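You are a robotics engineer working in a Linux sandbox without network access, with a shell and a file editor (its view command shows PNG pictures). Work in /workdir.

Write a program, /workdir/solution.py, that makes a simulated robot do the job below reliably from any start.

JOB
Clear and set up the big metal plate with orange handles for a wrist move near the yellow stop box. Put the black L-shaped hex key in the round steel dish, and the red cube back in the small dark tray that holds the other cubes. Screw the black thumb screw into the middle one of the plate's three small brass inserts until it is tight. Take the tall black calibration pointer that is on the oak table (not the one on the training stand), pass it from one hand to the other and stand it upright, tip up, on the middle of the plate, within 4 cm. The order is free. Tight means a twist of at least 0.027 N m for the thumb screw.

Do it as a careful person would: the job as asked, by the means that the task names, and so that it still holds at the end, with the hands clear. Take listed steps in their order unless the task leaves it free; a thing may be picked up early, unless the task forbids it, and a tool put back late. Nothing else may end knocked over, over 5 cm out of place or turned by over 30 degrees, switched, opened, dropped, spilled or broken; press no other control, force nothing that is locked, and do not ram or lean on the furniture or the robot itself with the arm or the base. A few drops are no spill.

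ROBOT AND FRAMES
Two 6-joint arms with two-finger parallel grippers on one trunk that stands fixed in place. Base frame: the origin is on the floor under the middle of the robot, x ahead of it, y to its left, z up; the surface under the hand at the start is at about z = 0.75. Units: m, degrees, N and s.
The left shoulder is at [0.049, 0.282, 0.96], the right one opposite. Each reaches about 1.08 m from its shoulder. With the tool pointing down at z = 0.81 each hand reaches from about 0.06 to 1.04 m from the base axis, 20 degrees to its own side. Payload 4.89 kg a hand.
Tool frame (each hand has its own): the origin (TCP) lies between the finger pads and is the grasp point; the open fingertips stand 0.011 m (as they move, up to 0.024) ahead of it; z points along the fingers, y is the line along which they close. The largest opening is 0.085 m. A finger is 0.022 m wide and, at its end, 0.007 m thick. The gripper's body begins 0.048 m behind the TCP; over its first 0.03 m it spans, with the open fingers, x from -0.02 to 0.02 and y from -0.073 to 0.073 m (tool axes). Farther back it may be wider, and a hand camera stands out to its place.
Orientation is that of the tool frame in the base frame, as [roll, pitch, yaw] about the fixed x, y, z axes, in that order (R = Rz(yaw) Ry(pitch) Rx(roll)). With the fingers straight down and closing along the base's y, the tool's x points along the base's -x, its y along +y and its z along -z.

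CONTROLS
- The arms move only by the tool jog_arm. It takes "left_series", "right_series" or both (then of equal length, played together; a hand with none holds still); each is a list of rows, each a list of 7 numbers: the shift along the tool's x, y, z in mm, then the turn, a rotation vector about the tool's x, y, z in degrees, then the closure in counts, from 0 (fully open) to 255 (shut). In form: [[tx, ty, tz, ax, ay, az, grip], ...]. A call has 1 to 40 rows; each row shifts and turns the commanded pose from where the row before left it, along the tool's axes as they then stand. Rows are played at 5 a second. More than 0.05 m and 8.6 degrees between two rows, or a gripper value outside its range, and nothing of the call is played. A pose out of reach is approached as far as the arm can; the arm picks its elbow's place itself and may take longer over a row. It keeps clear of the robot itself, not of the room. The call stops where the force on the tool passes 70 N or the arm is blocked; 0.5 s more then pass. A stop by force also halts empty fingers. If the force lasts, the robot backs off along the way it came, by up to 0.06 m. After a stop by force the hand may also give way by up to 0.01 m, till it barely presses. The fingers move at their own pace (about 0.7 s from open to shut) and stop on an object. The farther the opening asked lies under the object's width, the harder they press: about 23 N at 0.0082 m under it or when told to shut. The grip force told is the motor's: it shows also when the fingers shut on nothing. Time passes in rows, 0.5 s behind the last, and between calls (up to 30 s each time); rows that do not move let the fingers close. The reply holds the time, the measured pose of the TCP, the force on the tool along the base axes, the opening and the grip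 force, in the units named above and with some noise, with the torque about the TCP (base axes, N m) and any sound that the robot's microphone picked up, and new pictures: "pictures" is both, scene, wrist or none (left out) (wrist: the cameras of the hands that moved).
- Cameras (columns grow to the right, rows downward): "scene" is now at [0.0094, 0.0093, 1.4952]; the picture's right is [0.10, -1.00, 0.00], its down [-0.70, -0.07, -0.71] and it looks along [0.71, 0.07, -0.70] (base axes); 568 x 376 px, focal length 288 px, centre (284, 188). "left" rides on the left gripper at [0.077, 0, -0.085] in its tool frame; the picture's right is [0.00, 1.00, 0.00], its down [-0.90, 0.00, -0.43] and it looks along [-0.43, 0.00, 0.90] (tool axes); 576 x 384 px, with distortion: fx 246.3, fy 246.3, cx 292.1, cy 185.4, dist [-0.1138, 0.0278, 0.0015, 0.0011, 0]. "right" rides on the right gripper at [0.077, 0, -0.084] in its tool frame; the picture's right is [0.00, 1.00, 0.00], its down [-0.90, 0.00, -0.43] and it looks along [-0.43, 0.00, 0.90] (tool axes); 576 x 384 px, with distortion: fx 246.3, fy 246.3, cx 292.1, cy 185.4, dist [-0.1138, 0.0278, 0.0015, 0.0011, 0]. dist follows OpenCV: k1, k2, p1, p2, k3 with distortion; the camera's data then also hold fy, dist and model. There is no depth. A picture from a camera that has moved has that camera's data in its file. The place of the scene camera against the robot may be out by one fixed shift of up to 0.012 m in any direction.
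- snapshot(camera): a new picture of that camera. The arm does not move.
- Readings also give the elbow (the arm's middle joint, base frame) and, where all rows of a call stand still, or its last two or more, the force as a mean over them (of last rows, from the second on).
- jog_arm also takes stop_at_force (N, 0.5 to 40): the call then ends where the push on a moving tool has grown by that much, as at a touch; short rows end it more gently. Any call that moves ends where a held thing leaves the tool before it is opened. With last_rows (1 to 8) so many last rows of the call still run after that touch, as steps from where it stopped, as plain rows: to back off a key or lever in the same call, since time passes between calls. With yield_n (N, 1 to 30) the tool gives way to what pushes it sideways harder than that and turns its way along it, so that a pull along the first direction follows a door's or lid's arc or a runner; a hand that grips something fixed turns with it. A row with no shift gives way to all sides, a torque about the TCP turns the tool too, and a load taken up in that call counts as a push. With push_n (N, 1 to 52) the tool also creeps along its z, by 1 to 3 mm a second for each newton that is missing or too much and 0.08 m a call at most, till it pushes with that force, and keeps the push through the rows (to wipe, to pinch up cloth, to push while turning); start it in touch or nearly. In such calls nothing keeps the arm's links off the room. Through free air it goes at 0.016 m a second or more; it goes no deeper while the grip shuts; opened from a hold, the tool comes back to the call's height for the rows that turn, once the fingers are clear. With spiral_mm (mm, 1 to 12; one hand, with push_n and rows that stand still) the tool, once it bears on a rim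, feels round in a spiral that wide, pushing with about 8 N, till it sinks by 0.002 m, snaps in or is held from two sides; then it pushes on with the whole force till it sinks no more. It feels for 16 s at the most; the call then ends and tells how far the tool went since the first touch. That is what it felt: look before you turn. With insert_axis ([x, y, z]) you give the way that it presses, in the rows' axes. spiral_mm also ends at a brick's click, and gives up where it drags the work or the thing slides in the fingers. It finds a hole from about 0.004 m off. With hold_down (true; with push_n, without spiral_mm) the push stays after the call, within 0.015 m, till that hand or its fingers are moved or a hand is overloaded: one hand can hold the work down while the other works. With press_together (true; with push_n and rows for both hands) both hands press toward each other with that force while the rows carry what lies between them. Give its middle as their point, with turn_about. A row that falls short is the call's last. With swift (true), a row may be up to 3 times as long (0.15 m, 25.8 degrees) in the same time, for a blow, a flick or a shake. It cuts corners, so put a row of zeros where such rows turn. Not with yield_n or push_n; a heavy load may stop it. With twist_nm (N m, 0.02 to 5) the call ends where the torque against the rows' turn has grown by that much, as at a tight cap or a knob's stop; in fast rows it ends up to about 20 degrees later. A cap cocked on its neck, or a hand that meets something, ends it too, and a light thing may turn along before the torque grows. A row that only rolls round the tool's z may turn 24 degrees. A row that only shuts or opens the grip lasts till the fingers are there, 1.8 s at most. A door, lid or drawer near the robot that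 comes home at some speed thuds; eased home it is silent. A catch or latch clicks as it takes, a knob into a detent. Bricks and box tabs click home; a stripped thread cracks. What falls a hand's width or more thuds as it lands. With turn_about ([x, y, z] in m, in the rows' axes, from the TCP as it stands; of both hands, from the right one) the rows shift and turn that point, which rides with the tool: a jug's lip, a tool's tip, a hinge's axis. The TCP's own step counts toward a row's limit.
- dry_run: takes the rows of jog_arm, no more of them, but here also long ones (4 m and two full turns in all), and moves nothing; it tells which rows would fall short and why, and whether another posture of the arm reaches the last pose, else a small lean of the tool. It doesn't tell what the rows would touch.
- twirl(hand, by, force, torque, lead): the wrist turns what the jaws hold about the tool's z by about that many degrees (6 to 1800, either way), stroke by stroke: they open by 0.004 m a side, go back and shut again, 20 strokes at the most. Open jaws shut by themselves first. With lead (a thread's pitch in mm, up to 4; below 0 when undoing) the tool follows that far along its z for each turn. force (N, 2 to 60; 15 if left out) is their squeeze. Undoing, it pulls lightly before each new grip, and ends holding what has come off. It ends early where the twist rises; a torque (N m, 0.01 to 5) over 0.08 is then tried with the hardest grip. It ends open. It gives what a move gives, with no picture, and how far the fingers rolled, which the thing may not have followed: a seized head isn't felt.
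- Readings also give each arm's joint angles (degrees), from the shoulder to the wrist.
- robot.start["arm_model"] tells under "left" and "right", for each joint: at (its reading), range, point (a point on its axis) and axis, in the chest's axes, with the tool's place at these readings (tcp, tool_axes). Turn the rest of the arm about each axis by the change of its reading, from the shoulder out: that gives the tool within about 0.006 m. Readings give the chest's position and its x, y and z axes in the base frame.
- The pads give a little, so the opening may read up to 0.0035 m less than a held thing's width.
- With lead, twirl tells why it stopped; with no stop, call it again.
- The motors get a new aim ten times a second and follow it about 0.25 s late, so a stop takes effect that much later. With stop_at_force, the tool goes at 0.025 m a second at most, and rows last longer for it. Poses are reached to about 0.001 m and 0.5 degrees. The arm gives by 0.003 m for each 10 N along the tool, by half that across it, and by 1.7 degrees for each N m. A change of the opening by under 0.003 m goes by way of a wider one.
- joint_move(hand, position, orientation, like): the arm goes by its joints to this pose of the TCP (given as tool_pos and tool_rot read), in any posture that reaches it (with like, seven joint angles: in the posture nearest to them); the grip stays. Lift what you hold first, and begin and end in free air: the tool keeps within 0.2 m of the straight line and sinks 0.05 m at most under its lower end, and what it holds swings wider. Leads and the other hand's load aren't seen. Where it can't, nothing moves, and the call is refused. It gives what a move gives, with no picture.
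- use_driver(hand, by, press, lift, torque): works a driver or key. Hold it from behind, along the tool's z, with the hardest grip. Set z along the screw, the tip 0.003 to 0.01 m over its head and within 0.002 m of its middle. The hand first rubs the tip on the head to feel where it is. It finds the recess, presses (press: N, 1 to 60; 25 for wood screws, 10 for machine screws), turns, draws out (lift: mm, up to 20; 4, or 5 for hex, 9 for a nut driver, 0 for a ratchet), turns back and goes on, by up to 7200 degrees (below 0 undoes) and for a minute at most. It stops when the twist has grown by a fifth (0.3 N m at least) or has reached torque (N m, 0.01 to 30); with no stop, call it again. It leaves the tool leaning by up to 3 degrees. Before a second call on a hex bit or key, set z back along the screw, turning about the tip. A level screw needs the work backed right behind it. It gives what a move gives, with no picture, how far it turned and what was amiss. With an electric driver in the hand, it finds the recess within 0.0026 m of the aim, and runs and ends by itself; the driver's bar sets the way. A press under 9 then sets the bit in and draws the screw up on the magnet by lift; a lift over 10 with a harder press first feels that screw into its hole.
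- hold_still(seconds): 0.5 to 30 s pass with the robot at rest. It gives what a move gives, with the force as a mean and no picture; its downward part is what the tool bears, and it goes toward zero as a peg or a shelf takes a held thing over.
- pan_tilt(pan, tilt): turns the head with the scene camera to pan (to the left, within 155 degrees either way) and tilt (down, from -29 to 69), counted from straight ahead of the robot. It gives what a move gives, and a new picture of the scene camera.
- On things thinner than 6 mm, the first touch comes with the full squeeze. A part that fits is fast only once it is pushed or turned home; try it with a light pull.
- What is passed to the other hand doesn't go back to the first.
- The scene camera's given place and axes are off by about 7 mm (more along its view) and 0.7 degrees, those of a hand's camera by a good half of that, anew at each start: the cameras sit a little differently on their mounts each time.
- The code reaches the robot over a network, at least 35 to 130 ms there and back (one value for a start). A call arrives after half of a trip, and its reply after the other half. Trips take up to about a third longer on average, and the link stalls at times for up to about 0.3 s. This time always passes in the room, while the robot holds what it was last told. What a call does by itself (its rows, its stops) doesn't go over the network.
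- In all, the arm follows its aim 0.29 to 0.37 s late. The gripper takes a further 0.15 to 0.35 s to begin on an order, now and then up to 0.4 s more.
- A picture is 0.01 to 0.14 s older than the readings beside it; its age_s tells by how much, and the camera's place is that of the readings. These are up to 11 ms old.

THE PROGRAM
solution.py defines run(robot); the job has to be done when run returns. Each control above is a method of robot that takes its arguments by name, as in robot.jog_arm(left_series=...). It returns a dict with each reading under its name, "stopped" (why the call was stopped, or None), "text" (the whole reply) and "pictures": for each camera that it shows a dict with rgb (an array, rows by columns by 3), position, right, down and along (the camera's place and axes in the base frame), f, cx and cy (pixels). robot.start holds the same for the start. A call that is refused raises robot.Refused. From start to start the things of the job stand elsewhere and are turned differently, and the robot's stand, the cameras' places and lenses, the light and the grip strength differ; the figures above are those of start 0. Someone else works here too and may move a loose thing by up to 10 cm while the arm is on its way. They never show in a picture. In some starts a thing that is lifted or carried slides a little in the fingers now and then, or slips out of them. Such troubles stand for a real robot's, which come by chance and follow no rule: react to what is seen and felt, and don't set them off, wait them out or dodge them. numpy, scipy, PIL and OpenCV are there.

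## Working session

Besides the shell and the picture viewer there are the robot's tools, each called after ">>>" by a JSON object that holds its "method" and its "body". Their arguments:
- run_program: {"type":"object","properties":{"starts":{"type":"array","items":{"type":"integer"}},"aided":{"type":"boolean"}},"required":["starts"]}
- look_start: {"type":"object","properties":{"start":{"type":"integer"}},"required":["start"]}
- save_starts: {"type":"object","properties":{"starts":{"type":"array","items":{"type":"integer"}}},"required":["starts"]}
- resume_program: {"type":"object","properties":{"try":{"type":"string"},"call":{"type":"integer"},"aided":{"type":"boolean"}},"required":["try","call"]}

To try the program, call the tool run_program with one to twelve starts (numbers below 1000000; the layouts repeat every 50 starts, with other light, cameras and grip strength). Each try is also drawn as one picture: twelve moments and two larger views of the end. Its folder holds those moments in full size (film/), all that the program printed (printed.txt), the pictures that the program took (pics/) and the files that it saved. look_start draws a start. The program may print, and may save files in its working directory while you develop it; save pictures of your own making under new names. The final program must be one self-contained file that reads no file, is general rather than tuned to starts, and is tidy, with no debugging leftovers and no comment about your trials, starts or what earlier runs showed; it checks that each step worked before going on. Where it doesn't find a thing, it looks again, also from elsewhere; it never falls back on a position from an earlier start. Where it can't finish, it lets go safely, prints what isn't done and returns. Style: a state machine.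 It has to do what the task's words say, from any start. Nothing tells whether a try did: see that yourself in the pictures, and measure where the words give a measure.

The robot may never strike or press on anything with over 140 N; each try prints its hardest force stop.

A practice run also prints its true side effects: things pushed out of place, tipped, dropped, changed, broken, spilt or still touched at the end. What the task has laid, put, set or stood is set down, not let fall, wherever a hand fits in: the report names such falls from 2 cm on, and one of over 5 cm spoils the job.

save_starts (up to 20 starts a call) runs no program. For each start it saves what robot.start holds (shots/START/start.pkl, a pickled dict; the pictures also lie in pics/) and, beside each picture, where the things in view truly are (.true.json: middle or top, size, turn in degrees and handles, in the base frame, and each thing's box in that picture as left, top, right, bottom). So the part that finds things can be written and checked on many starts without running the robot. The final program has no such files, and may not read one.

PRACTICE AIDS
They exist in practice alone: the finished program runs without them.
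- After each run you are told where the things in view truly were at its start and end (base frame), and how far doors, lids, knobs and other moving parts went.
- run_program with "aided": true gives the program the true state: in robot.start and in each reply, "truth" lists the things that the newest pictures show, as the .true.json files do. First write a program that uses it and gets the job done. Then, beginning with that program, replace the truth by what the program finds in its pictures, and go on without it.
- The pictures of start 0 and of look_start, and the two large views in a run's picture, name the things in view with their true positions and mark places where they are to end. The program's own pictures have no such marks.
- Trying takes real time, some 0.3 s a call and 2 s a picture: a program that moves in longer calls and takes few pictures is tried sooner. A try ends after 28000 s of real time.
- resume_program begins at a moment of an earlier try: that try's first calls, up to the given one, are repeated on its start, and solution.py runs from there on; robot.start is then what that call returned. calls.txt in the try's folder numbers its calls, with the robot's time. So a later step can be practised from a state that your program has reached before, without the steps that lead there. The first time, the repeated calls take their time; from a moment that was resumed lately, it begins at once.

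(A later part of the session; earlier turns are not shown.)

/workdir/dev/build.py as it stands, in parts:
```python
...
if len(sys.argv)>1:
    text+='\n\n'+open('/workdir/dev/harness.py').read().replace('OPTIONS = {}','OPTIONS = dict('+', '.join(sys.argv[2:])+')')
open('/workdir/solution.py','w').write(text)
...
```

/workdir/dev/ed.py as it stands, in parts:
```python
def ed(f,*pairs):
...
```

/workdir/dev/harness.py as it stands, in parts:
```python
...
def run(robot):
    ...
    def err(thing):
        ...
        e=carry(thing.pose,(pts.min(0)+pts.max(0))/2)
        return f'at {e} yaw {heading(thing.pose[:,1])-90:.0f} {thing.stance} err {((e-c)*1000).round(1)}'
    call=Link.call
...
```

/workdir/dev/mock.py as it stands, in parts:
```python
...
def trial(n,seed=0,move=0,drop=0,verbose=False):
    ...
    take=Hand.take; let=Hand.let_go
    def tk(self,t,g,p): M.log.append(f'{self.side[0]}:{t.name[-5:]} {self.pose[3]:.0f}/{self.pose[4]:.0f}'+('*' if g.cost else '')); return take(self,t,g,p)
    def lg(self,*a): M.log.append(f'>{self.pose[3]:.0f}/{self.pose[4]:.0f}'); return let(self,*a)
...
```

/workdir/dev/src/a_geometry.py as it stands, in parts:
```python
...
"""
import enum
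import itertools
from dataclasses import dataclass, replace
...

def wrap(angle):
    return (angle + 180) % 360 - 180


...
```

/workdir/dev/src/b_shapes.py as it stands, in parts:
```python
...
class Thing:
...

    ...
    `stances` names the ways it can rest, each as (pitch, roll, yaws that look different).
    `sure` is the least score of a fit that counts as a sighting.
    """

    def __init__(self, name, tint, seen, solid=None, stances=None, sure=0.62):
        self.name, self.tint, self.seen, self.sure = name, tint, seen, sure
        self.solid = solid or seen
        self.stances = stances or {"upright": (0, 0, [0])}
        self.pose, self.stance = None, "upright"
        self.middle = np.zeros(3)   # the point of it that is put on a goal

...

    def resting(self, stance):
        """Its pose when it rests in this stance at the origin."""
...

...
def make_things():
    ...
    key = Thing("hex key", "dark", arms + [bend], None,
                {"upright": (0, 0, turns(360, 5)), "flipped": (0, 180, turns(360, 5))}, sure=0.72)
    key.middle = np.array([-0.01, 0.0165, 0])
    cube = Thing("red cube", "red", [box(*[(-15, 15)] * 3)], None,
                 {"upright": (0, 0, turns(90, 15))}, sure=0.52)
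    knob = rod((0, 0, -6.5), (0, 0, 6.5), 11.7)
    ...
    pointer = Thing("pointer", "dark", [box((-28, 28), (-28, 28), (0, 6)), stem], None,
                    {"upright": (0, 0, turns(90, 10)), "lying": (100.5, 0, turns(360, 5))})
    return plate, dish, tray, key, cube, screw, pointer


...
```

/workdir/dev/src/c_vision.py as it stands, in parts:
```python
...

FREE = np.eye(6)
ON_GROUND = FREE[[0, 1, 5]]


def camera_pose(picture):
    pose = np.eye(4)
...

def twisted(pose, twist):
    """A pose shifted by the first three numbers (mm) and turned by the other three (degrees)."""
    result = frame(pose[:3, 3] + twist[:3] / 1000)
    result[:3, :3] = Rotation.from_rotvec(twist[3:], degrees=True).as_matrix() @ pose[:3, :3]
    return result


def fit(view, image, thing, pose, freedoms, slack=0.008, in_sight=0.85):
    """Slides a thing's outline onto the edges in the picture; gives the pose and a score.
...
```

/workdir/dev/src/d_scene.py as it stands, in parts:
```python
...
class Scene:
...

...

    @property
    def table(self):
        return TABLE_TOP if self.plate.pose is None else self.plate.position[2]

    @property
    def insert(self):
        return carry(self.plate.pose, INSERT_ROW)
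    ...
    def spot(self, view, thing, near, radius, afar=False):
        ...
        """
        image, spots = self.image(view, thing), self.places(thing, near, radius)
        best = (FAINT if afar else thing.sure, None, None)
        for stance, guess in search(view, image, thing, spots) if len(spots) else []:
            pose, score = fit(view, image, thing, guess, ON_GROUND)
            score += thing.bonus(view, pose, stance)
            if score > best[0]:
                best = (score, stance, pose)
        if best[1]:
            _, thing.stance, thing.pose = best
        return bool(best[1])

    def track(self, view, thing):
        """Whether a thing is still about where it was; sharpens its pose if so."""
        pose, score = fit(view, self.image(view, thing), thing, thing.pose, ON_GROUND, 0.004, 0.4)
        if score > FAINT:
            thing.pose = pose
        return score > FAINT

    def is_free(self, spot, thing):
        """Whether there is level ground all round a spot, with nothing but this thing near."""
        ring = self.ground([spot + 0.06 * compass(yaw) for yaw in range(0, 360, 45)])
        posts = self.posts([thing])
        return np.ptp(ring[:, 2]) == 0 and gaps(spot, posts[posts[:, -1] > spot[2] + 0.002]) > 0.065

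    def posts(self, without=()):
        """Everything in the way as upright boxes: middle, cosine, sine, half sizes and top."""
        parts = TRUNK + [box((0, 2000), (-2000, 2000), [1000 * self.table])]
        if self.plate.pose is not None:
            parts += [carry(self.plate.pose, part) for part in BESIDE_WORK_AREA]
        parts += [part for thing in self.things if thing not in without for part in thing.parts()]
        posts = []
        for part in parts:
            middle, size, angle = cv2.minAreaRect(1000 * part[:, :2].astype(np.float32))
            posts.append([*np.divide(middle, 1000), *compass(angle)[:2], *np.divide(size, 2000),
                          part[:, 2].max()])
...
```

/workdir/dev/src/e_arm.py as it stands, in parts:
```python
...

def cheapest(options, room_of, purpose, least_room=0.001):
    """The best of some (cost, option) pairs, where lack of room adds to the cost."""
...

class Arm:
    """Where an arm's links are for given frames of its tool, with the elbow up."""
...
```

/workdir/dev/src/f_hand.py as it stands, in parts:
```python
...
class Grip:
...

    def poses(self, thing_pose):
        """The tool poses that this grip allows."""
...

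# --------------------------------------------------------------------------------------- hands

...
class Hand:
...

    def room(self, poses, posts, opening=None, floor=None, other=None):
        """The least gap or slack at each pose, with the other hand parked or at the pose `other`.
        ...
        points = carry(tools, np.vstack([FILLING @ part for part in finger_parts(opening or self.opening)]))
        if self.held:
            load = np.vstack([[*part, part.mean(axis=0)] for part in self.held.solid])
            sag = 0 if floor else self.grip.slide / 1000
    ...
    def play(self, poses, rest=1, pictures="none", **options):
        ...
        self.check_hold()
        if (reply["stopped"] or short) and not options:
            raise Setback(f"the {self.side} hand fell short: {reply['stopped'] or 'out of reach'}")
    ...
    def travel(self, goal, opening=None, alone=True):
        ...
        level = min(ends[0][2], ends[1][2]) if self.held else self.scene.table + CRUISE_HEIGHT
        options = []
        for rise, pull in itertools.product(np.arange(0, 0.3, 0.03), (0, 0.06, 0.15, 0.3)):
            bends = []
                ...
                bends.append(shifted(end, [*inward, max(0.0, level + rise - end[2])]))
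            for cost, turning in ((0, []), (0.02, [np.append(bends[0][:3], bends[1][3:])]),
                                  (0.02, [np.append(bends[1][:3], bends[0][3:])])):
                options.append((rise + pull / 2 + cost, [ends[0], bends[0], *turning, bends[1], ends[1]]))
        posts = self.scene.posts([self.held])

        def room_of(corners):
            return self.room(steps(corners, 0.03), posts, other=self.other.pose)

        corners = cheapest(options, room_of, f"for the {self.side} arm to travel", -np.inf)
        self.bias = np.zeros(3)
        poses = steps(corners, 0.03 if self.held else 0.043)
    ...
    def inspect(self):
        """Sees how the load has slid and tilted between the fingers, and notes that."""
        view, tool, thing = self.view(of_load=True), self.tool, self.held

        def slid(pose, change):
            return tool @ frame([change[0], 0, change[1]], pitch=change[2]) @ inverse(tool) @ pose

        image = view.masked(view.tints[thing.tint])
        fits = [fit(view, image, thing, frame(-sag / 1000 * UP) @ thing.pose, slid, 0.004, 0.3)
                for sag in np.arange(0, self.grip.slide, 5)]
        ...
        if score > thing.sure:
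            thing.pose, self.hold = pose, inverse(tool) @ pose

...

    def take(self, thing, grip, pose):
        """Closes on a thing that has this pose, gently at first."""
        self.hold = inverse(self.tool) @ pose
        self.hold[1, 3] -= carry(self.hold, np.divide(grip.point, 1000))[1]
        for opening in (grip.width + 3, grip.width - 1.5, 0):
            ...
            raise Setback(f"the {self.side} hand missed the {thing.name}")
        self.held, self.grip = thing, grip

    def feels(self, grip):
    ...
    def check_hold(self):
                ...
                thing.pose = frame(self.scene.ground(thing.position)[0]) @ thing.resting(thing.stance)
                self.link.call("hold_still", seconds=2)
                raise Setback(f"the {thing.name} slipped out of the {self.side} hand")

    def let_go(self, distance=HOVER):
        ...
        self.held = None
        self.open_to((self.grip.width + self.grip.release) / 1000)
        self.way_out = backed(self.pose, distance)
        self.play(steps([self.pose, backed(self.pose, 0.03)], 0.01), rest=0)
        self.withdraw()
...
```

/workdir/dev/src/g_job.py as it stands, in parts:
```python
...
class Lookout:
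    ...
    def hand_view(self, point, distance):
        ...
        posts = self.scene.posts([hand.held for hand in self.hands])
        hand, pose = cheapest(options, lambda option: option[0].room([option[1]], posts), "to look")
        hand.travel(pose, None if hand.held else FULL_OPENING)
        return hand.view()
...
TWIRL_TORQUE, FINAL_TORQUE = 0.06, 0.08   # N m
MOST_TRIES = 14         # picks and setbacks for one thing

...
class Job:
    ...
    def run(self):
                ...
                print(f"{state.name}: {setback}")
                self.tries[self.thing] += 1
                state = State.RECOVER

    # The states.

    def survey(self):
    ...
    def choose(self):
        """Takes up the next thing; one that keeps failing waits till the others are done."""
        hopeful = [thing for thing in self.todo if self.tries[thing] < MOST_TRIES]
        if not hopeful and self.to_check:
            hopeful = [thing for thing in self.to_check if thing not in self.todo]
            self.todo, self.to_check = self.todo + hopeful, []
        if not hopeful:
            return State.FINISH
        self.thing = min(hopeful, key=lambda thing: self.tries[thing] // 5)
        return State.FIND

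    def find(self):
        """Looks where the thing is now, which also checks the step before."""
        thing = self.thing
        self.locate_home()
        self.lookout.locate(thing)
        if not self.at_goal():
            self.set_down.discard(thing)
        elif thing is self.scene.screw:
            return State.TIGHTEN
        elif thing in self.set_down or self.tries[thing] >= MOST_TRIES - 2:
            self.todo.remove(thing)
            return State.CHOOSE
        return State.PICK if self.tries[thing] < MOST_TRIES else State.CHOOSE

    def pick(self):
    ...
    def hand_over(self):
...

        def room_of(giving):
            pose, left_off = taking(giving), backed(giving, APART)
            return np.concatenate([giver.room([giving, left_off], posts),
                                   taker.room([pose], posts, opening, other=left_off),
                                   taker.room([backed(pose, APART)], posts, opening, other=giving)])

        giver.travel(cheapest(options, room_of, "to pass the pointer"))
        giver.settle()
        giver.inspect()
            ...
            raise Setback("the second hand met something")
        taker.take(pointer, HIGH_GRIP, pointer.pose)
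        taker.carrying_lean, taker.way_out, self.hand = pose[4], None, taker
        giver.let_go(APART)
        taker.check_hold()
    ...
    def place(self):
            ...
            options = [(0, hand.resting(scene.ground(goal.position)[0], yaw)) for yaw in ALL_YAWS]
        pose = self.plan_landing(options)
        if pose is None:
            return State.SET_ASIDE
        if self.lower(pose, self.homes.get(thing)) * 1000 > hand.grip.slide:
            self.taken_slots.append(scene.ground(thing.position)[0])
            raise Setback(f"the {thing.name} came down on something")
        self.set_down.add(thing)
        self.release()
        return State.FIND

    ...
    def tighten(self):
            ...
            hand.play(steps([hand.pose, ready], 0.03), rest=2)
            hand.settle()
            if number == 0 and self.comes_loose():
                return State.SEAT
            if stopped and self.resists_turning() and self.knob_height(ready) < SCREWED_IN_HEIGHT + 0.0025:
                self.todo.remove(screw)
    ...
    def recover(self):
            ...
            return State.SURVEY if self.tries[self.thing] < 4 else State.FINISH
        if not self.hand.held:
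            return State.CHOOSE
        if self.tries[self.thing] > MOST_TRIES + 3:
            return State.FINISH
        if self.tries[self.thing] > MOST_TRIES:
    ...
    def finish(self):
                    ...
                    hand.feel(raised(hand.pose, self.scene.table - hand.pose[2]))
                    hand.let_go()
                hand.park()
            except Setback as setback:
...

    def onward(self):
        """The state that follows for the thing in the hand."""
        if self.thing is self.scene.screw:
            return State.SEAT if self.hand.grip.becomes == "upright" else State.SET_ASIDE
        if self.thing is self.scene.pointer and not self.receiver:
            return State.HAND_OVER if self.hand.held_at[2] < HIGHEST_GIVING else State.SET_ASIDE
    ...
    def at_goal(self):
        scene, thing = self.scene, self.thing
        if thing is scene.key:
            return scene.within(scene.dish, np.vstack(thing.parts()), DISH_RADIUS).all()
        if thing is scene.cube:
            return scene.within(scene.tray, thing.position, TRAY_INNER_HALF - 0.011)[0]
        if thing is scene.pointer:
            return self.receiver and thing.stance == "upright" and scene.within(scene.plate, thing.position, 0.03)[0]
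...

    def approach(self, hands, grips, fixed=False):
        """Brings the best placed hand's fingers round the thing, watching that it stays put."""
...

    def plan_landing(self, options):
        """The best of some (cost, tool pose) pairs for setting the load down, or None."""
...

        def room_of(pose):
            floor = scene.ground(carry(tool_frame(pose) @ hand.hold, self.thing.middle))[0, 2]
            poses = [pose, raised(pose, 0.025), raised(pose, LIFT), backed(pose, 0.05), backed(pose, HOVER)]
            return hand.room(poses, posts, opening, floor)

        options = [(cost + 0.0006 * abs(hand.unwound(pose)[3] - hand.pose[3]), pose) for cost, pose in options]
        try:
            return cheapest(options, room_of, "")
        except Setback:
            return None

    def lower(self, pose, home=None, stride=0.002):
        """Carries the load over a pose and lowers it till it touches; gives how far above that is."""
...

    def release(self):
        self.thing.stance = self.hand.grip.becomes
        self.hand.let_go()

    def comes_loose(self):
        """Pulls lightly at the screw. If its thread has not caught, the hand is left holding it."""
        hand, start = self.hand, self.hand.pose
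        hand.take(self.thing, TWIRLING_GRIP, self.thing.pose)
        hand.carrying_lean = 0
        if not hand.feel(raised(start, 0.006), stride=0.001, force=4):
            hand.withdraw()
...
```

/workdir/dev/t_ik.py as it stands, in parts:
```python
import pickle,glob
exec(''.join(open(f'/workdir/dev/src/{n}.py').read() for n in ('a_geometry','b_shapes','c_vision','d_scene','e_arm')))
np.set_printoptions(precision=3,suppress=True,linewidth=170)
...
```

```bash
cd /workdir/dev; python3 - <<'EOF'
from ed import ed
ed('a_geometry','import enum\n','import copy\nimport enum\n',
'''def wrap(angle):''','''FREE = np.eye(6)   # twists: shifts of a millimetre along x, y, z and turns of a degree about them
LEVEL, ON_GROUND = FREE[[0, 1, 2, 5]], FREE[[0, 1, 5]]


def twisted(pose, twist):
    result = frame(pose[:3, 3] + twist[:3] / 1000)
    result[:3, :3] = Rotation.from_rotvec(twist[3:], degrees=True).as_matrix() @ pose[:3, :3]
    return result


def wrap(angle):''')
ed('c_vision','''def twisted(pose, twist):
    """A pose shifted by the first three numbers (mm) and turned by the other three (degrees)."""
    result = frame(pose[:3, 3] + twist[:3] / 1000)
    result[:3, :3] = Rotation.from_rotvec(twist[3:], degrees=True).as_matrix() @ pose[:3, :3]
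    return result


''','','''FREE = np.eye(6)
ON_GROUND = FREE[[0, 1, 5]]


''','')
ed('b_shapes',
'''    `sure` is the least score of a fit that counts as a sighting.
''','''    `sure` is the least score of a fit that counts as a sighting. `loose` are the ways in which a
    fit may move it when it has fallen onto something and lies propped up.
''',
'stances=None, sure=0.62):','stances=None, sure=0.62, loose=None):',
'''        self.name, self.tint, self.seen, self.sure = name, tint, seen, sure
''','''        self.name, self.tint, self.seen, self.sure, self.loose = name, tint, seen, sure, loose
''',
'self.pose, self.stance = None, "upright"','self.pose, self.stance, self.propped = None, "upright", False',
'''    def resting(self, stance):''','''    @property
    def top(self):
        """The direction, in its own frame, that points up when it rests in its stance."""
        return self.resting(self.stance)[2, :3]

    def resting(self, stance):''',
'sure=0.72)','sure=0.72, loose=FREE)','sure=0.52)','sure=0.52, loose=LEVEL)',
'"lying": (100.5, 0, turns(360, 5))})','"lying": (100.5, 0, turns(360, 5))}, loose=FREE)')
s=open('src/d_scene.py').read()
a=s.index('        image, spots = self.image(view, thing), self.places'); b=s.index('    def is_free')
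s=s[:a]+'''        image, spots = self.image(view, thing), self.places(thing, near, radius)
        fits = []
        for stance, guess in search(view, image, thing, spots) if len(spots) else []:
            pose, score = fit(view, image, thing, guess, ON_GROUND)
            fits.append((score + thing.bonus(view, pose, stance), pose, stance, False))
        fits.sort(key=lambda found: -found[0])
        if fits and fits[0][0] < 0.88 and thing.loose is not None and not afar:
            for (_, guess, stance, _), share in itertools.product(fits[:4], (0.03, 0.1)):
                nearer = frame(share * (view.pose - guess)[:3, 3]) @ guess
                pose, score = fit(view, image, thing, nearer, thing.loose, 0.012)
                if self.is_propped(thing, stance, pose):
                    fits.append((score - 0.08, pose, stance, True))
        score, *best = max(fits, key=lambda found: found[0], default=[0])
        if score < (FAINT if afar else thing.sure):
            return False
        thing.pose, thing.stance, thing.propped = best
        return True

    def is_propped(self, thing, stance, pose):
        """Whether a pose is clearly higher than the stance's own, by as much as things near allow."""
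        own = np.vstack(thing.solid)
        points = carry(pose, own)
        rises = points[:, 2] - carry(thing.resting(stance), own)[:, 2] - self.ground(points)[:, 2].min()
        return 0.008 < rises.max() < 0.09 and -0.008 < points[:, 2].min() - self.table < 0.08

    def track(self, view, thing):
        """Whether a thing is still about where it was; sharpens its pose if so."""
        freedoms = thing.loose if thing.propped else ON_GROUND
        pose, score = fit(view, self.image(view, thing), thing, thing.pose, freedoms, 0.004, 0.4)
        if score > FAINT:
            thing.pose = pose
        return score > FAINT

'''+s[b:]
open('src/d_scene.py','w').write(s)

s=open('src/e_arm.py').read()
a=s.index('def cheapest'); b=s.index('class Arm')
s=s[:a]+'''def squeeze(room, least=0.001):
    """The cost of having only this much room at some poses."""
    if room.min() < least:
        return np.inf
    return 10 * (MARGIN - room).clip(0).sum() + 200 * (0.003 - room).clip(0).sum()


def cheapest(options, surcharge):
    """The best of some (cost, option) pairs, or None. Surcharges are only worked out as needed."""
    best, lowest = None, np.inf
    for cost, option in sorted(options, key=lambda pair: pair[0]):
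        if cost >= lowest:
            break
        cost += surcharge(option)
        if cost < lowest:
            best, lowest = option, cost
    return best


'''+s[b:]
open('src/e_arm.py','w').write(s)

s=open('src/f_hand.py').read()
a=s.index('    def poses(self, thing_pose)'); b=s.index('# --------------------------------------------------------------------------------------- hands')
s=s[:a]+'''    def manners(self):
        return [(turn, lean, side) for turn, lean in itertools.product(self.headings, self.leans)
                for side in (self.sides if lean else [1])]

    def pose(self, thing, turn, lean, side):
        """The tool pose that takes a thing in one of these manners."""
        yaw = heading(thing.pose[:, 1]) - 90 + turn
        lean -= np.degrees(np.arcsin(compass(yaw) @ thing.pose[:3, :3] @ thing.top))
        sine = np.sin(np.radians(lean))
        tips = self.reach * sine * compass(yaw) + (11 * abs(sine) - self.dip) * UP
        return aimed(carry(thing.pose, np.divide(self.point, 1000)) + tips / 1000,
                     yaw + 90 * (1 - side), side * lean, finger_reach(self.width / 1000) * UP)


# Grips that cost 1 are makeshifts, mostly good for moving a thing to where it is easier to take.
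KEY_GRIP = Grip(5.5, dip=2.5, reach=19, headings=(0, 180), leans=(0, 12, 25), spare=16, release=14,
                slide=16, on_ground=True)
KEY_GRIPS = [KEY_GRIP, replace(KEY_GRIP, point=(-35, 0, 0), cost=0.1),
             replace(KEY_GRIP, point=(36, 22, 0), headings=(90, 270), leans=(0, 12, 25, 35), cost=1)]
KNOB_GRIP = Grip(23.4, dip=8, reach=11, leans=(0, 15, 30))
TWIRLING_GRIP = Grip(23.4, dip=10.5, reach=0, headings=tuple(range(0, 360, 45)))
HIGH_GRIP = Grip(14.4, dip=25, reach=24, point=(0, 0, 100), leans=(42,), sides=(1,), spare=26,
                 release=26, slide=45)
LOW_GRIP = replace(HIGH_GRIP, dip=23, point=(0, 0, 40), leans=(55,), sides=(-1,),
                   headings=tuple(range(0, 360, 10)))
TOP_GRIP = replace(HIGH_GRIP, dip=18, leans=(0,), cost=1)
LYING_GRIP = replace(HIGH_GRIP, dip=16, reach=12, point=(0, 0, 48), sides=(1, -1))
GRIPS = {
    ("hex key", "upright"): KEY_GRIPS,
    ("hex key", "flipped"): [replace(grip, becomes="flipped") for grip in KEY_GRIPS],
    ("red cube", "upright"): [Grip(30, dip=-2.5, reach=11, headings=(0, 90, 180, 270),
                                   leans=(0, 12, 24, 36), release=4.5, slide=11.5)],
    ("thumb screw", "upright"): [KNOB_GRIP],
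    ("thumb screw", "lying"): [
        Grip(23.4, dip=10, reach=3.5, headings=(180,), leans=(35, 45, 55), tip=90),
        Grip(23.4, dip=9, reach=3.5, headings=(0, 180), leans=(0, 20), becomes="lying", cost=1)],
    ("thumb screw", "head down"): [
        Grip(23.4, dip=5, reach=5, leans=(45,), tip=90, becomes="lying"),
        Grip(23.4, dip=5, reach=5, leans=(0, 20), becomes="head down", cost=1)],
    ("pointer", "upright"): [LOW_GRIP, replace(HIGH_GRIP, cost=1), TOP_GRIP],
    ("pointer", "lying"): [
        replace(LYING_GRIP, headings=(180,), leans=(45,), tip=100.5),
        replace(LYING_GRIP, dip=13, headings=(0, 180), leans=(0, 20), becomes="lying", cost=1)],
}


'''+s[b:]
open('src/f_hand.py','w').write(s)
ed('f_hand',
'floor=None, other=None):','floor=None, other=None, empty=False):',
'''        if self.held:
            load = np.vstack''','''        if self.held and not empty:
            load = np.vstack''',
'''        if (reply["stopped"] or short) and not options:''','''        if poses and (reply["stopped"] or short) and not options:''',
'''        options = []
        for rise, pull in''','''        sideways = compass(heading(ends[1] - ends[0]) + 90)
        options = []
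        for rise, pull in''',
'''            for cost, turning in ((0, []), (0.02, [np.append(bends[0][:3], bends[1][3:])]),
                                  (0.02, [np.append(bends[1][:3], bends[0][3:])])):
                options.append((rise + pull / 2 + cost, [ends[0], bends[0], *turning, bends[1], ends[1]]))
        posts = self.scene.posts([self.held])

        def room_of(corners):
            return self.room(steps(corners, 0.03), posts, other=self.other.pose)

        corners = cheapest(options, room_of, f"for the {self.side} arm to travel", -np.inf)
''','''            middles = [(0.02, np.append(bends[0][:3], bends[1][3:])),
                       (0.02, np.append(bends[1][:3], bends[0][3:]))]
            middles += [(0.3 * abs(swerve), shifted(np.mean(bends, axis=0), swerve * sideways))
                        for swerve in ((0, 0.07, -0.07, 0.14, -0.14) if self.held else [0])]
            options += [(rise + pull / 2 + cost, [ends[0], bends[0], middle, bends[1], ends[1]])
                        for cost, middle in middles]
        posts = self.scene.posts([self.held])
        clutter = posts[posts[:, 4:6].max(axis=1) < 0.1]

        def room_of(corners):
            return self.room(steps(corners, 0.03), posts, other=self.other.pose)

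        def surcharge(corners):
            """Besides room, a load wants open ground under it, in case it should fall."""
            cost = squeeze(room_of(corners), -np.inf)
            if self.held:
                under = (tool_frame(steps(corners[1:-1], 0.02, 90)) @ self.hold)[:, :3, 3] * [1, 1, 0]
                cost += (0.05 - gaps(under, clutter)).clip(0, 0.03).sum()
            return cost

        corners = cheapest(options, surcharge)
''',
'''        view, tool, thing = self.view(of_load=True), self.tool, self.held

        def slid(pose, change):
            return tool @ frame([change[0], 0, change[1]], pitch=change[2]) @ inverse(tool) @ pose

''','''        view, thing = self.view(of_load=True), self.held
''',
'thing.pose, slid, 0.004, 0.3)','thing.pose, FREE, 0.008, 0.3)',
'pose, inverse(tool) @ pose','pose, inverse(self.tool) @ pose',
'''    def take(self, thing, grip, pose):
        """Closes on a thing that has this pose, gently at first."""
        self.hold = inverse(self.tool) @ pose
''','''    def take(self, thing, grip):
        """Closes on a thing, gently at first."""
        self.hold = inverse(self.tool) @ thing.pose
''',
'''        self.held, self.grip = thing, grip
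''','''        top = self.hold[:3, :3] @ thing.top
        self.carrying_lean = np.degrees(np.arctan2(-top[0], -top[2])) - grip.tip * np.sign(self.pose[4])
        self.held, self.grip, thing.stance = thing, grip, grip.becomes
''',
'''                self.link.call("hold_still", seconds=2)
''','''                self.open_to((self.grip.width + self.grip.release) / 1000)
                self.link.call("hold_still", seconds=2)
''')
ed('g_job',
'''        hand, pose = cheapest(options, lambda option: option[0].room([option[1]], posts), "to look")
''','''        best = cheapest(options, lambda option: squeeze(option[0].room([option[1]], posts)))
        if best is None:
            raise Setback("no room to look")
        hand, pose = best
''',
'MOST_TRIES = 14 ','MOST_TRIES = 20 ',
'''        hopeful = [thing for thing in self.todo if self.tries[thing] < MOST_TRIES]
        if not hopeful and self.to_check:
            hopeful = [thing for thing in self.to_check if thing not in self.todo]
            self.todo, self.to_check = self.todo + hopeful, []
        if not hopeful:
            return State.FINISH
        self.thing = min(hopeful, key=lambda thing: self.tries[thing] // 5)
        return State.FIND
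''','''        if self.due() is None:
            self.todo += [thing for thing in self.to_check if thing not in self.todo]
            self.to_check = []
        if self.due() is None:
            return State.FINISH
        self.thing = self.due()
        return State.FIND
''',
'''"""Takes up the next thing; one that keeps failing waits till the others are done."""''','''"""Takes up the next thing. At the end, what was set down is looked at once more."""''',
'''        return State.PICK if self.tries[thing] < MOST_TRIES else State.CHOOSE
''','''        return State.PICK if thing is self.due() else State.CHOOSE
''',
'''        thing = self.thing
        self.tries[thing] += 1
        hands, grips = self.hands, GRIPS[thing.name, thing.stance]
        if thing is self.scene.pointer and self.receiver:
            hands, grips = [self.receiver], [HIGH_GRIP] if thing.stance == "upright" else grips
        grip = self.approach(hands, grips)
        hand = self.hand
        hand.take(thing, grip, thing.pose)
        hand.carrying_lean = hand.pose[4] - grip.tip * np.sign(hand.pose[4])
''','''        self.tries[self.thing] += 1
        grip = self.approach(*self.means())
        hand = self.hand
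        hand.take(self.thing, grip)
''',
'''        def room_of(giving):
            pose, left_off = taking(giving), backed(giving, APART)
            return np.concatenate([giver.room([giving, left_off], posts),
                                   taker.room([pose], posts, opening, other=left_off),
                                   taker.room([backed(pose, APART)], posts, opening, other=giving)])

        giver.travel(cheapest(options, room_of, "to pass the pointer"))
''','''        def surcharge(giving):
            pose, left_off = taking(giving), backed(giving, APART)
            return (squeeze(giver.room([giving], posts))
                    + squeeze(giver.room([left_off], posts, opening, empty=True))
                    + squeeze(taker.room([pose], posts, opening, other=left_off))
                    + squeeze(taker.room([backed(pose, APART)], posts, opening, other=giving))
                    + 0.3 * (not scene.is_free(scene.ground(pose)[0], pointer)))

        giving = cheapest(options, surcharge)
        if giving is None:
            return State.SET_ASIDE
        giver.travel(giving)
''',
'''        taker.take(pointer, HIGH_GRIP, pointer.pose)
        taker.carrying_lean, taker.way_out, self.hand = pose[4], None, taker
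''','''        taker.take(pointer, HIGH_GRIP)
        taker.way_out, self.hand = None, taker
''',
'''            self.taken_slots.append(scene.ground(thing.position)[0])
''','''            self.set_down.discard(thing)
            self.taken_slots.append(scene.ground(thing.position)[0])
''',
'''        self.set_down.add(thing)
        self.release()
''','''        self.set_down.add(thing)
        hand.let_go()
''',
'''hole")
        self.release()''','''hole")
        hand.let_go()''',
'''        pose = self.plan_landing(options)
        if pose is None:
            raise Setback(f"no room to set the {self.thing.name} down")
        self.lower(pose)
        self.release()
''','''        hands, grips = self.means()

        def awkwardness(pose):
            landed = copy.copy(self.thing)
            landed.pose = tool_frame(pose) @ hand.hold
            return 2 * (self.plan_grip(hands, [grip for grip in grips if grip.cost < 1], landed) is None)

        pose = self.plan_landing(options, awkwardness)
        if pose is None:
            raise Setback(f"no room to set the {self.thing.name} down")
        self.lower(pose)
        hand.let_go()
''',
'''        if not self.hand.held:
            return State.CHOOSE
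''','''        if not self.hand.held:
            lost = self.thing.pose is None or self.tries[self.thing] > MOST_TRIES
            return State.CHOOSE if lost else State.FIND
''',
'''    def onward(self):
        """The state that follows for the thing in the hand."""
        if self.thing is self.scene.screw:
            return State.SEAT if self.hand.grip.becomes == "upright" else State.SET_ASIDE
''','''    def due(self):
        """The thing to work on; one that keeps failing waits till the others are done."""
        hopeful = [thing for thing in self.todo if self.tries[thing] < MOST_TRIES]
        return min(hopeful, key=lambda thing: self.tries[thing] // 7, default=None)

    def means(self):
        """The hands and the grips that may take the thing."""
        grips = GRIPS[self.thing.name, self.thing.stance]
        if self.thing is self.scene.pointer and self.receiver:
            return [self.receiver], [HIGH_GRIP, TOP_GRIP] if self.thing.stance == "upright" else grips
        return self.hands, grips

    def onward(self):
        """The state that follows for the thing in the hand."""
        if self.thing.stance in ("lying", "head down"):
            return State.SET_ASIDE
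        if self.thing is self.scene.screw:
            return State.SEAT
''',
'''        scene, thing = self.scene, self.thing
        if thing is scene.key:
            return scene.within(scene.dish, np.vstack(thing.parts()), DISH_RADIUS).all()
''','''        scene, thing = self.scene, self.thing
        if thing is scene.key:
            return scene.within(scene.dish, np.vstack(thing.parts()), DISH_RADIUS - 0.004).all()
        if thing.propped:
            return False
''',
'''    def release(self):
        self.thing.stance = self.hand.grip.becomes
        self.hand.let_go()

''','',
'''        hand.take(self.thing, TWIRLING_GRIP, self.thing.pose)
        hand.carrying_lean = 0
''','''        hand.take(self.thing, TWIRLING_GRIP)
''',
'''    def plan_landing(self, options):''','''    def plan_landing(self, options, awkwardness=None):''',
'''        def room_of(pose):
            floor =''','''        def surcharge(pose):
            floor =''',
'''            return hand.room(poses, posts, opening, floor)
''','''            cost = squeeze(hand.room(poses, posts, opening, floor))
            return cost + awkwardness(pose) if awkwardness and cost < np.inf else cost
''',
'''        try:
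            return cheapest(options, room_of, "")
        except Setback:
            return None
''','''        return cheapest(options, surcharge)
''',
'''            hand.settle()
            if hand.feel(raised(pose, height)''','''            hand.settle()
            if home and height < 0:
                self.set_down.add(self.thing)
            if hand.feel(raised(pose, height)''')
s=open('src/g_job.py').read()
a=s.index('    def approach('); b=s.index('    def plan_landing')
s=s[:a]+'''    def plan_grip(self, hands, grips, thing):
        """The best (hand, grip, manner) for taking a thing as it lies, or None."""
        posts, floor = self.scene.posts([self.thing]), self.scene.ground(thing.position)[0, 2]
        places = np.array([thing.position, self.homes.get(self.thing, thing).position])
        options = []
        for hand, grip in itertools.product(hands, grips):
            reaches = (places - hand.arm.base)[:, :2]
            cost = grip.cost + 0.05 * hand.parked + norm(reaches, axis=1).max() ** 3
            for manner in grip.manners():
                *_, yaw, lean = grip.pose(thing, *manner)
                options.append((cost + 0.003 * (abs(lean) - min(grip.leans))
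                                + 0.0005 * abs(wrap(yaw - heading(reaches[0]))), (hand, grip, manner)))

        def surcharge(option):
            hand, grip, manner = option
            pose, opening = grip.pose(thing, *manner), (grip.width + grip.spare) / 1000
            poses = [backed(pose, distance) for distance in (0, 0.025, 0.06, HOVER)]
            return squeeze(hand.room(poses + [raised(pose, LIFT)], posts, opening, floor, empty=True))

        return cheapest(options, surcharge)

    def approach(self, hands, grips, fixed=False):
        """Brings the best placed hand's fingers round the thing, watching that it stays put."""
        thing, planned = self.thing, self.thing.pose
        plan = self.plan_grip(hands, grips, thing)
        if plan is None:
            raise Setback(f"no room to take the {thing.name}")
        hand, grip, manner = plan
        self.hand = hand

        def watched():
            if not self.scene.track(hand.view(), thing):
                raise Setback(f"the {thing.name} is no longer where it was")
            if fixed:
                thing.pose = planned
            return grip.pose(thing, *manner)

        hand.travel(backed(grip.pose(thing, *manner), HOVER), (grip.width + grip.spare) / 1000)
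        hand.way_out = hand.pose
        hand.move(backed(watched(), 0.045))
        hand.settle()
        if hand.feel(backed(watched(), 0.005 * grip.on_ground), stride=0.004):
            raise Setback(f"the fingers met something on the way to the {thing.name}")
        pose = watched()
        if grip.on_ground:
            hand.feel(raised(pose, -0.008))
            hand.move(raised(hand.pose, -0.001))
        else:
            hand.move(np.append(pose[:2], hand.pose[2:]))
            hand.settle()
        return grip

'''+s[b:]
open('src/g_job.py','w').write(s)
s=open('mock.py').read()
s=s.replace("def tk(self,t,g,p):","def tk(self,t,g):").replace("return take(self,t,g,p)","return take(self,t,g)").replace("('*' if g.cost else '')","('*' if g.cost>.5 else '')")
open('mock.py','w').write(s)
s=open('harness.py').read()
s=s.replace("{thing.stance} err","{thing.stance}{\" PROPPED\"*thing.propped} err")
open('harness.py','w').write(s)
EOF
(timeout 550 python3 mock.py 40 50 1 0.02 > o1.txt 2>&1 ) &  timeout 550 python3 mock.py 50 60 1 0.02 > o2.txt 2>&1; wait; cat o1.txt o2.txt | sed -E 's/\| [A-Z_]+: the [a-z ]+ slipped out of the [a-z]+ hand //g; s/calls.*cpu/cpu/' | cut -c1-520
```

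```text
0 40 t=601 cpu=11 r:x key 90/-12 | >80/-12 | l: cube -0/24 | >-0/24 | r:inter 20/-55 | l:inter -90/42 | >-90/-55 | >-80/42 | l:screw -40/0 | >-40/0 | l:screw -45/0 | All done.
1 41 t=594 cpu=13 r:x key 45/0 | >60/0 | r: cube 36/12 | >90/12 | r:inter 110/-55 | l:inter -90/42 | >-90/-55 | >-80/42 | l:screw -58/0 | >-60/0 | l:screw -45/0 | All done.
2 42 t=639 cpu=11 r:x key 90/0 | >80/0 | r: cube -0/12 | drop red cube upright [0.521 0.289 0.765] | l: cube 25/0 | >-0/0 | r:inter 40/-55 | l:inter -70/42 | >-70/-55 | >-80/42 | l:screw -40/0 | >-40/0 | l:screw -45/0 | All done.
3 43 t=688 cpu=14 r:x key 7/12 | drop hex key upright [ 0.919 -0.172  0.785] | r:x key 13/12 | >20/12 | r: cube -9/0 | drop red cube upright [0.536 0.02  0.765] | l: cube -63/0 | drop red cube upright [0.511 0.095 0.765] | l: cube -66/0 | >-0/-0 | r:inter 51/-55 | l:inter -70/42 | >-70/-55 | >-60/42 | l:screw -29/0 | >-20/0 | l:screw -45/0 | All done.
4 44 t=627 cpu=12 r:x key 90/0 | drop hex key flipped [ 0.669 -0.089  0.785] | r:x key 108/0 | >0/-0 | r: cube 0/12 | >90/12 | r:inter 20/-55 | l:inter -90/42 | >-90/-55 | >-80/42 | l:screw -40/0 | >-40/0 | r:screw 45/0 | All done.
5 45 t=652 cpu=9 r:x key 95/-0 | >120/0 | l: cube 11/0 | drop red cube upright [0.544 0.102 0.765] | l: cube -15/-36 | >-90/-36 | l:inter 62/-55 | r:inter 90/42 | >90/-55 | >40/42 | l:screw -53/0 | drop thumb screw upright [0.492 0.024 0.772] | l:screw -40/0 | >-40/0 | l:screw -45/0 | All done.
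6 46 t=422 cpu=44 r:x key -0/25* | drop hex key upright [ 0.617 -0.083  0.753] | r:x key 0/0 | >0/0 | r: cube -0/12 | >90/12 | r:inter 50/-55 | l:inter -70/42 | >-70/-55 | drop pointer upright [ 0.971 -0.085  0.782] | l:inter -40/42 | drop pointer upright [ 0.928 -0.108  0.782] | l:inter -33/42 | >-40/42 | l:screw -60/0 | drop thumb screw head down [0.593 0.014 0.756] | l:screw -90/-45 | >-45/45 | r:screw 15/0 | SET_ASIDE: no room to set the thumb screw down | SET_ASIDE: no room to set the thumb screw down | SET_AS
7 47 t=628 cpu=9 r:x key -13/0 | >0/0 | r: cube 25/12 | drop red cube upright [ 0.775 -0.004  0.797] | r: cube 9/0 | >90/0 | r:inter 55/-55 | l:inter -90/42 | >-90/-55 | >-80/42 | l:screw -55/0 | >-60/0 | r:screw 45/0 | All done.
8 48 t=680 cpu=15 r:x key 90/0 | >20/0 | l: cube 0/0 | >0/0 | r:inter 10/-55 | drop pointer lying [ 0.367 -0.059  0.779] | l:inter -30/-45 | >-45/56 | r:inter 155/-55 | l:inter -90/42 | >-90/-55 | >-80/42 | l:screw -40/0 | >-40/0 | l:screw -45/0 | All done.
9 49 t=619 cpu=12 r:x key -39/0 | drop hex key upright [ 0.853 -0.119  0.785] | r:x key -53/0 | >-60/0 | r: cube 5/0 | >90/-0 | r:inter 55/-55 | l:inter -70/42 | >-70/-55 | >-60/42 | l:screw -37/0 | >-40/0 | l:screw -45/0 | All done.
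10 50 t=773 cpu=19 r:x key 90/0 | drop hex key flipped [ 0.619 -0.114  0.753] | r:x key -16/12* | >-0/12 | r:x key 90/0 | drop hex key flipped [ 0.456 -0.233  0.753] | r:x key -54/-25 | >-60/-25 | l: cube -0/12 | drop red cube upright [0.683 0.183 0.797] | l: cube -24/0 | >0/0 | l:inter 60/-55 | r:inter 90/42 | >90/-55 | drop pointer upright [0.595 0.103 0.75 ] | r:inter 38/42 | >40/42 | l:screw -40/0 | drop thumb screw upright [0.606 0.032 0.772] | l:screw -21/0 | >-20/0 | l:screw 0/0 | All done.
11 51 t=591 cpu=9 r:x key 92/0 | >120/0 | r: cube -12/0 | >-90/0 | r:inter 75/-55 | l:inter -70/42 | >-70/-55 | >-80/42 | l:screw -48/0 | >-40/0 | l:screw -45/0 | All done.
12 52 t=691 cpu=13 r:x key 90/-0 | >80/0 | l: cube 0/24 | >-0/24 | l:inter 120/-55 | r:inter 70/42 | >70/-55 | drop pointer lying [ 0.733 -0.014  0.811] | r:inter 19/-0* | >0/0 | r:inter 0/-45 | >-0/55 | l:screw -40/0 | drop thumb screw upright [0.564 0.085 0.772] | l:screw -32/0 | >-20/-0 | r:screw 45/0 | All done.
13 53 t=614 cpu=9 r:x key -61/0 | >-60/0 | l: cube -30/12 | >0/12 | l:inter -34/-55 | r:inter 70/42 | >70/-55 | >60/42 | l:screw -32/0 | drop thumb screw upright [0.421 0.225 0.772] | l:screw -35/0 | >-40/0 | l:screw -45/0 | All done.
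14 54 t=638 cpu=9 r:x key 90/0 | >80/-0 | l: cube 0/0 | >0/0 | l:inter -40/-55 | drop pointer upright [0.478 0.001 0.75 ] | l:inter 1/-55 | r:inter 70/42 | >70/-55 | >80/42 | l:screw -40/0 | drop thumb screw upright [0.58  0.142 0.772] | l:screw -20/0 | >-20/-0 | l:screw 0/0 | All done.
15 55 t=629 cpu=10 r:x key 79/-0 | >80/0 | r: cube 1/0 | >90/-0 | r:inter 47/-55 | l:inter -90/42 | >-90/-55 | drop pointer lying [ 0.492 -0.145  0.779] | l:inter -56/45 | >-140/-55 | l:screw -36/0 | >-40/0 | r:screw 45/0 | All done.
16 56 t=709 cpu=12 r:x key 0/25* | >0/25 | r:x key 90/0 | >80/-0 | r: cube -0/12 | drop red cube upright [0.521 0.149 0.765] | l: cube 40/0 | >0/0 | l:inter -40/-55 | r:inter 70/42 | >70/-55 | drop pointer lying [0.492 0.014 0.779] | r:inter 8/45 | >160/-55 | l:screw -40/0 | >-40/0 | r:screw 45/0 | All done.
17 57 t=614 cpu=8 r:x key -57/0 | >-60/-0 | l: cube -34/0 | >-0/0 | l:inter -86/-55 | r:inter 90/42 | >90/-55 | >80/42 | r:screw 45/0 | drop thumb screw lying [ 0.62  -0.052  0.762] | r:screw 94/-35 | >0/55 | r:screw 0/0 | All done.
18 58 t=661 cpu=8 r:x key 0/12* | drop hex key upright [0.626 0.012 0.753] | r:x key 13/0 | >-0/0 | l: cube -0/12 | >0/12 | l:inter -40/-55 | r:inter 70/42 | >70/-55 | >60/42 | l:screw -100/0 | drop thumb screw lying [0.659 0.044 0.762] | l:screw 20/35 | >120/-55 | l:screw -45/0 | All done.
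19 59 t=814 cpu=19 r:x key 42/0 | >60/-0 | l: cube -32/12 | drop red cube upright [0.821 0.078 0.797] | l: cube -10/0 | drop red cube upright [0.526 0.308 0.765] | l: cube 4/0 | >90/0 | r:inter 44/-55 | l:inter -90/42 | >-90/-55 | drop pointer upright [ 0.453 -0.163  0.75 ] | l:inter -73/42 | drop pointer lying [ 0.425 -0.166  0.779] | l:inter 11/-20* | >0/-20 | l:inter -180/-45 | drop pointer upright [0.918 0.055 0.782] | l:screw -43/0 | drop thumb screw upright [0.545 0.037 0.772] | l:screw -32/0 | >-40/0 | l:scr
```

```bash
cd /workdir/dev; wc -l src/*; cat build.py; cat src/a_geometry.py
```

```text
  115 src/a_geometry.py
  120 src/b_shapes.py
  228 src/c_vision.py
  127 src/d_scene.py
  121 src/e_arm.py
  327 src/f_hand.py
  550 src/g_job.py
 1588 total
import sys,glob
src=[open(f).read().rstrip('\n') for f in sorted(glob.glob('/workdir/dev/src/[a-z]_*.py'))]
text='\n\n\n'.join(src)+'\n'
if len(sys.argv)>1:
    text+='\n\n'+open('/workdir/dev/harness.py').read().replace('OPTIONS = {}','OPTIONS = dict('+', '.join(sys.argv[2:])+')')
open('/workdir/solution.py','w').write(text)
print(text.count('\n'),'lines')
"""Clears the fixture plate and sets it up for a wrist move.

The hex key goes into the dish, the red cube into the tray, the pointer from hand to hand onto
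the middle of the plate and the thumb screw into the middle insert. Things are found by fitting
their known shapes to the pictures, and moves are checked against a model of arms and table.
Lengths are in metres and angles in degrees, except that shapes are drawn up in millimetres.
"""
import copy
import enum
import itertools
from dataclasses import dataclass, replace

import cv2
import numpy as np
from scipy import ndimage
from scipy.optimize import least_squares
from scipy.spatial.distance import cdist
from scipy.spatial.transform import Rotation


class Setback(Exception):
    """A step did not work out; the state machine recovers and tries again."""


# ------------------------------------------------------------------------------------ geometry

UP = np.array([0.0, 0.0, 1.0])
norm, inverse = np.linalg.norm, np.linalg.inv


def frame(position=(0, 0, 0), yaw=0.0, pitch=0.0, roll=0.0):
    """Rigid transform as a 4 x 4 matrix; arrays of arguments give a stack of them."""
    angles = np.stack(np.broadcast_arrays(roll, pitch, yaw), axis=-1)
    result = np.tile(np.eye(4), angles.shape[:-1] + (1, 1))
    result[..., :3, :3] = Rotation.from_euler("xyz", angles, degrees=True).as_matrix()
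    result[..., :3, 3] = position
    return result


def carry(transform, points):
    """Points of a frame, expressed in that frame's parent."""
    points = np.asarray(points, float)
    if transform.ndim == 2:
        return points @ transform[:3, :3].T + transform[:3, 3]
    return points @ transform[:, :3, :3].transpose(0, 2, 1) + transform[:, None, :3, 3]


FREE = np.eye(6)   # twists: shifts of a millimetre along x, y, z and turns of a degree about them
LEVEL, ON_GROUND = FREE[[0, 1, 2, 5]], FREE[[0, 1, 5]]


def twisted(pose, twist):
    result = frame(pose[:3, 3] + twist[:3] / 1000)
    result[:3, :3] = Rotation.from_rotvec(twist[3:], degrees=True).as_matrix() @ pose[:3, :3]
    return result


def wrap(angle):
    return (angle + 180) % 360 - 180


def heading(vector):
    return np.degrees(np.arctan2(vector[1], vector[0]))


def compass(yaw):
    """Level unit vector with this heading."""
    return np.array([np.cos(np.radians(yaw)), np.sin(np.radians(yaw)), 0.0])


def grid(xs, ys):
    return np.stack(np.meshgrid(xs, ys, indexing="ij"), axis=-1).reshape(-1, 2)


def box(xs, ys, zs):
    return np.array(list(itertools.product(xs, ys, zs))) / 1000


def rod(start, end, radius, end_radius=None, sides=20):
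    """Corners of a prism or cone between two points."""
    start, end = np.array(start, float), np.array(end, float)
    axis = (end - start) / norm(end - start)
    first = np.cross(axis, UP) if abs(axis[2]) < 0.9 else np.array([1.0, 0.0, 0.0])
    angles = np.arange(sides) * 2 * np.pi / sides
    ring = np.outer(np.cos(angles), first) + np.outer(np.sin(angles), np.cross(axis, first))
    return np.vstack([start + radius * ring, end + (end_radius or radius) * ring]) / 1000


def border(flat_parts, parts, spacing, gap):
    """Samples the outline that convex parts have together in a flat picture of them.

    Gives the points on the parts, their outward normals in the picture and their parts' numbers.
    """
    flat_parts = [flat.astype(np.float32) for flat in flat_parts]
    hulls = [cv2.convexHull(flat, returnPoints=False)[:, 0] for flat in flat_parts]
    points, normals, owners = [], [], []
    for number, (part, flat, hull) in enumerate(zip(parts, flat_parts, hulls)):
        ring = np.append(hull, hull[0])
        sides = np.diff(flat[ring], axis=0)
        way = np.append(0, np.cumsum(norm(sides, axis=1)))
        count = int(np.clip(way[-1] / spacing, 12, 90))
        at = (np.arange(count) + 0.5) * way[-1] / count
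        side = sides[np.searchsorted(way, at) - 1]
        normal = side[:, ::-1] * [1, -1] / norm(side, axis=1, keepdims=True)
        both = np.hstack([part, flat])[ring]
        samples = np.column_stack([np.interp(at, way, column) for column in both.T])
        others = [flat_parts[i][hulls[i]] for i in range(len(parts)) if i != number]
        free = [all(cv2.pointPolygonTest(other, tuple(spot), False) < 0 for other in others)
                for spot in samples[:, 3:] + gap * normal]
        points.append(samples[free, :3])
        normals.append(normal[free])
        owners.append(np.full(sum(free), number))
    return np.vstack(points), np.vstack(normals), np.concatenate(owners)
```

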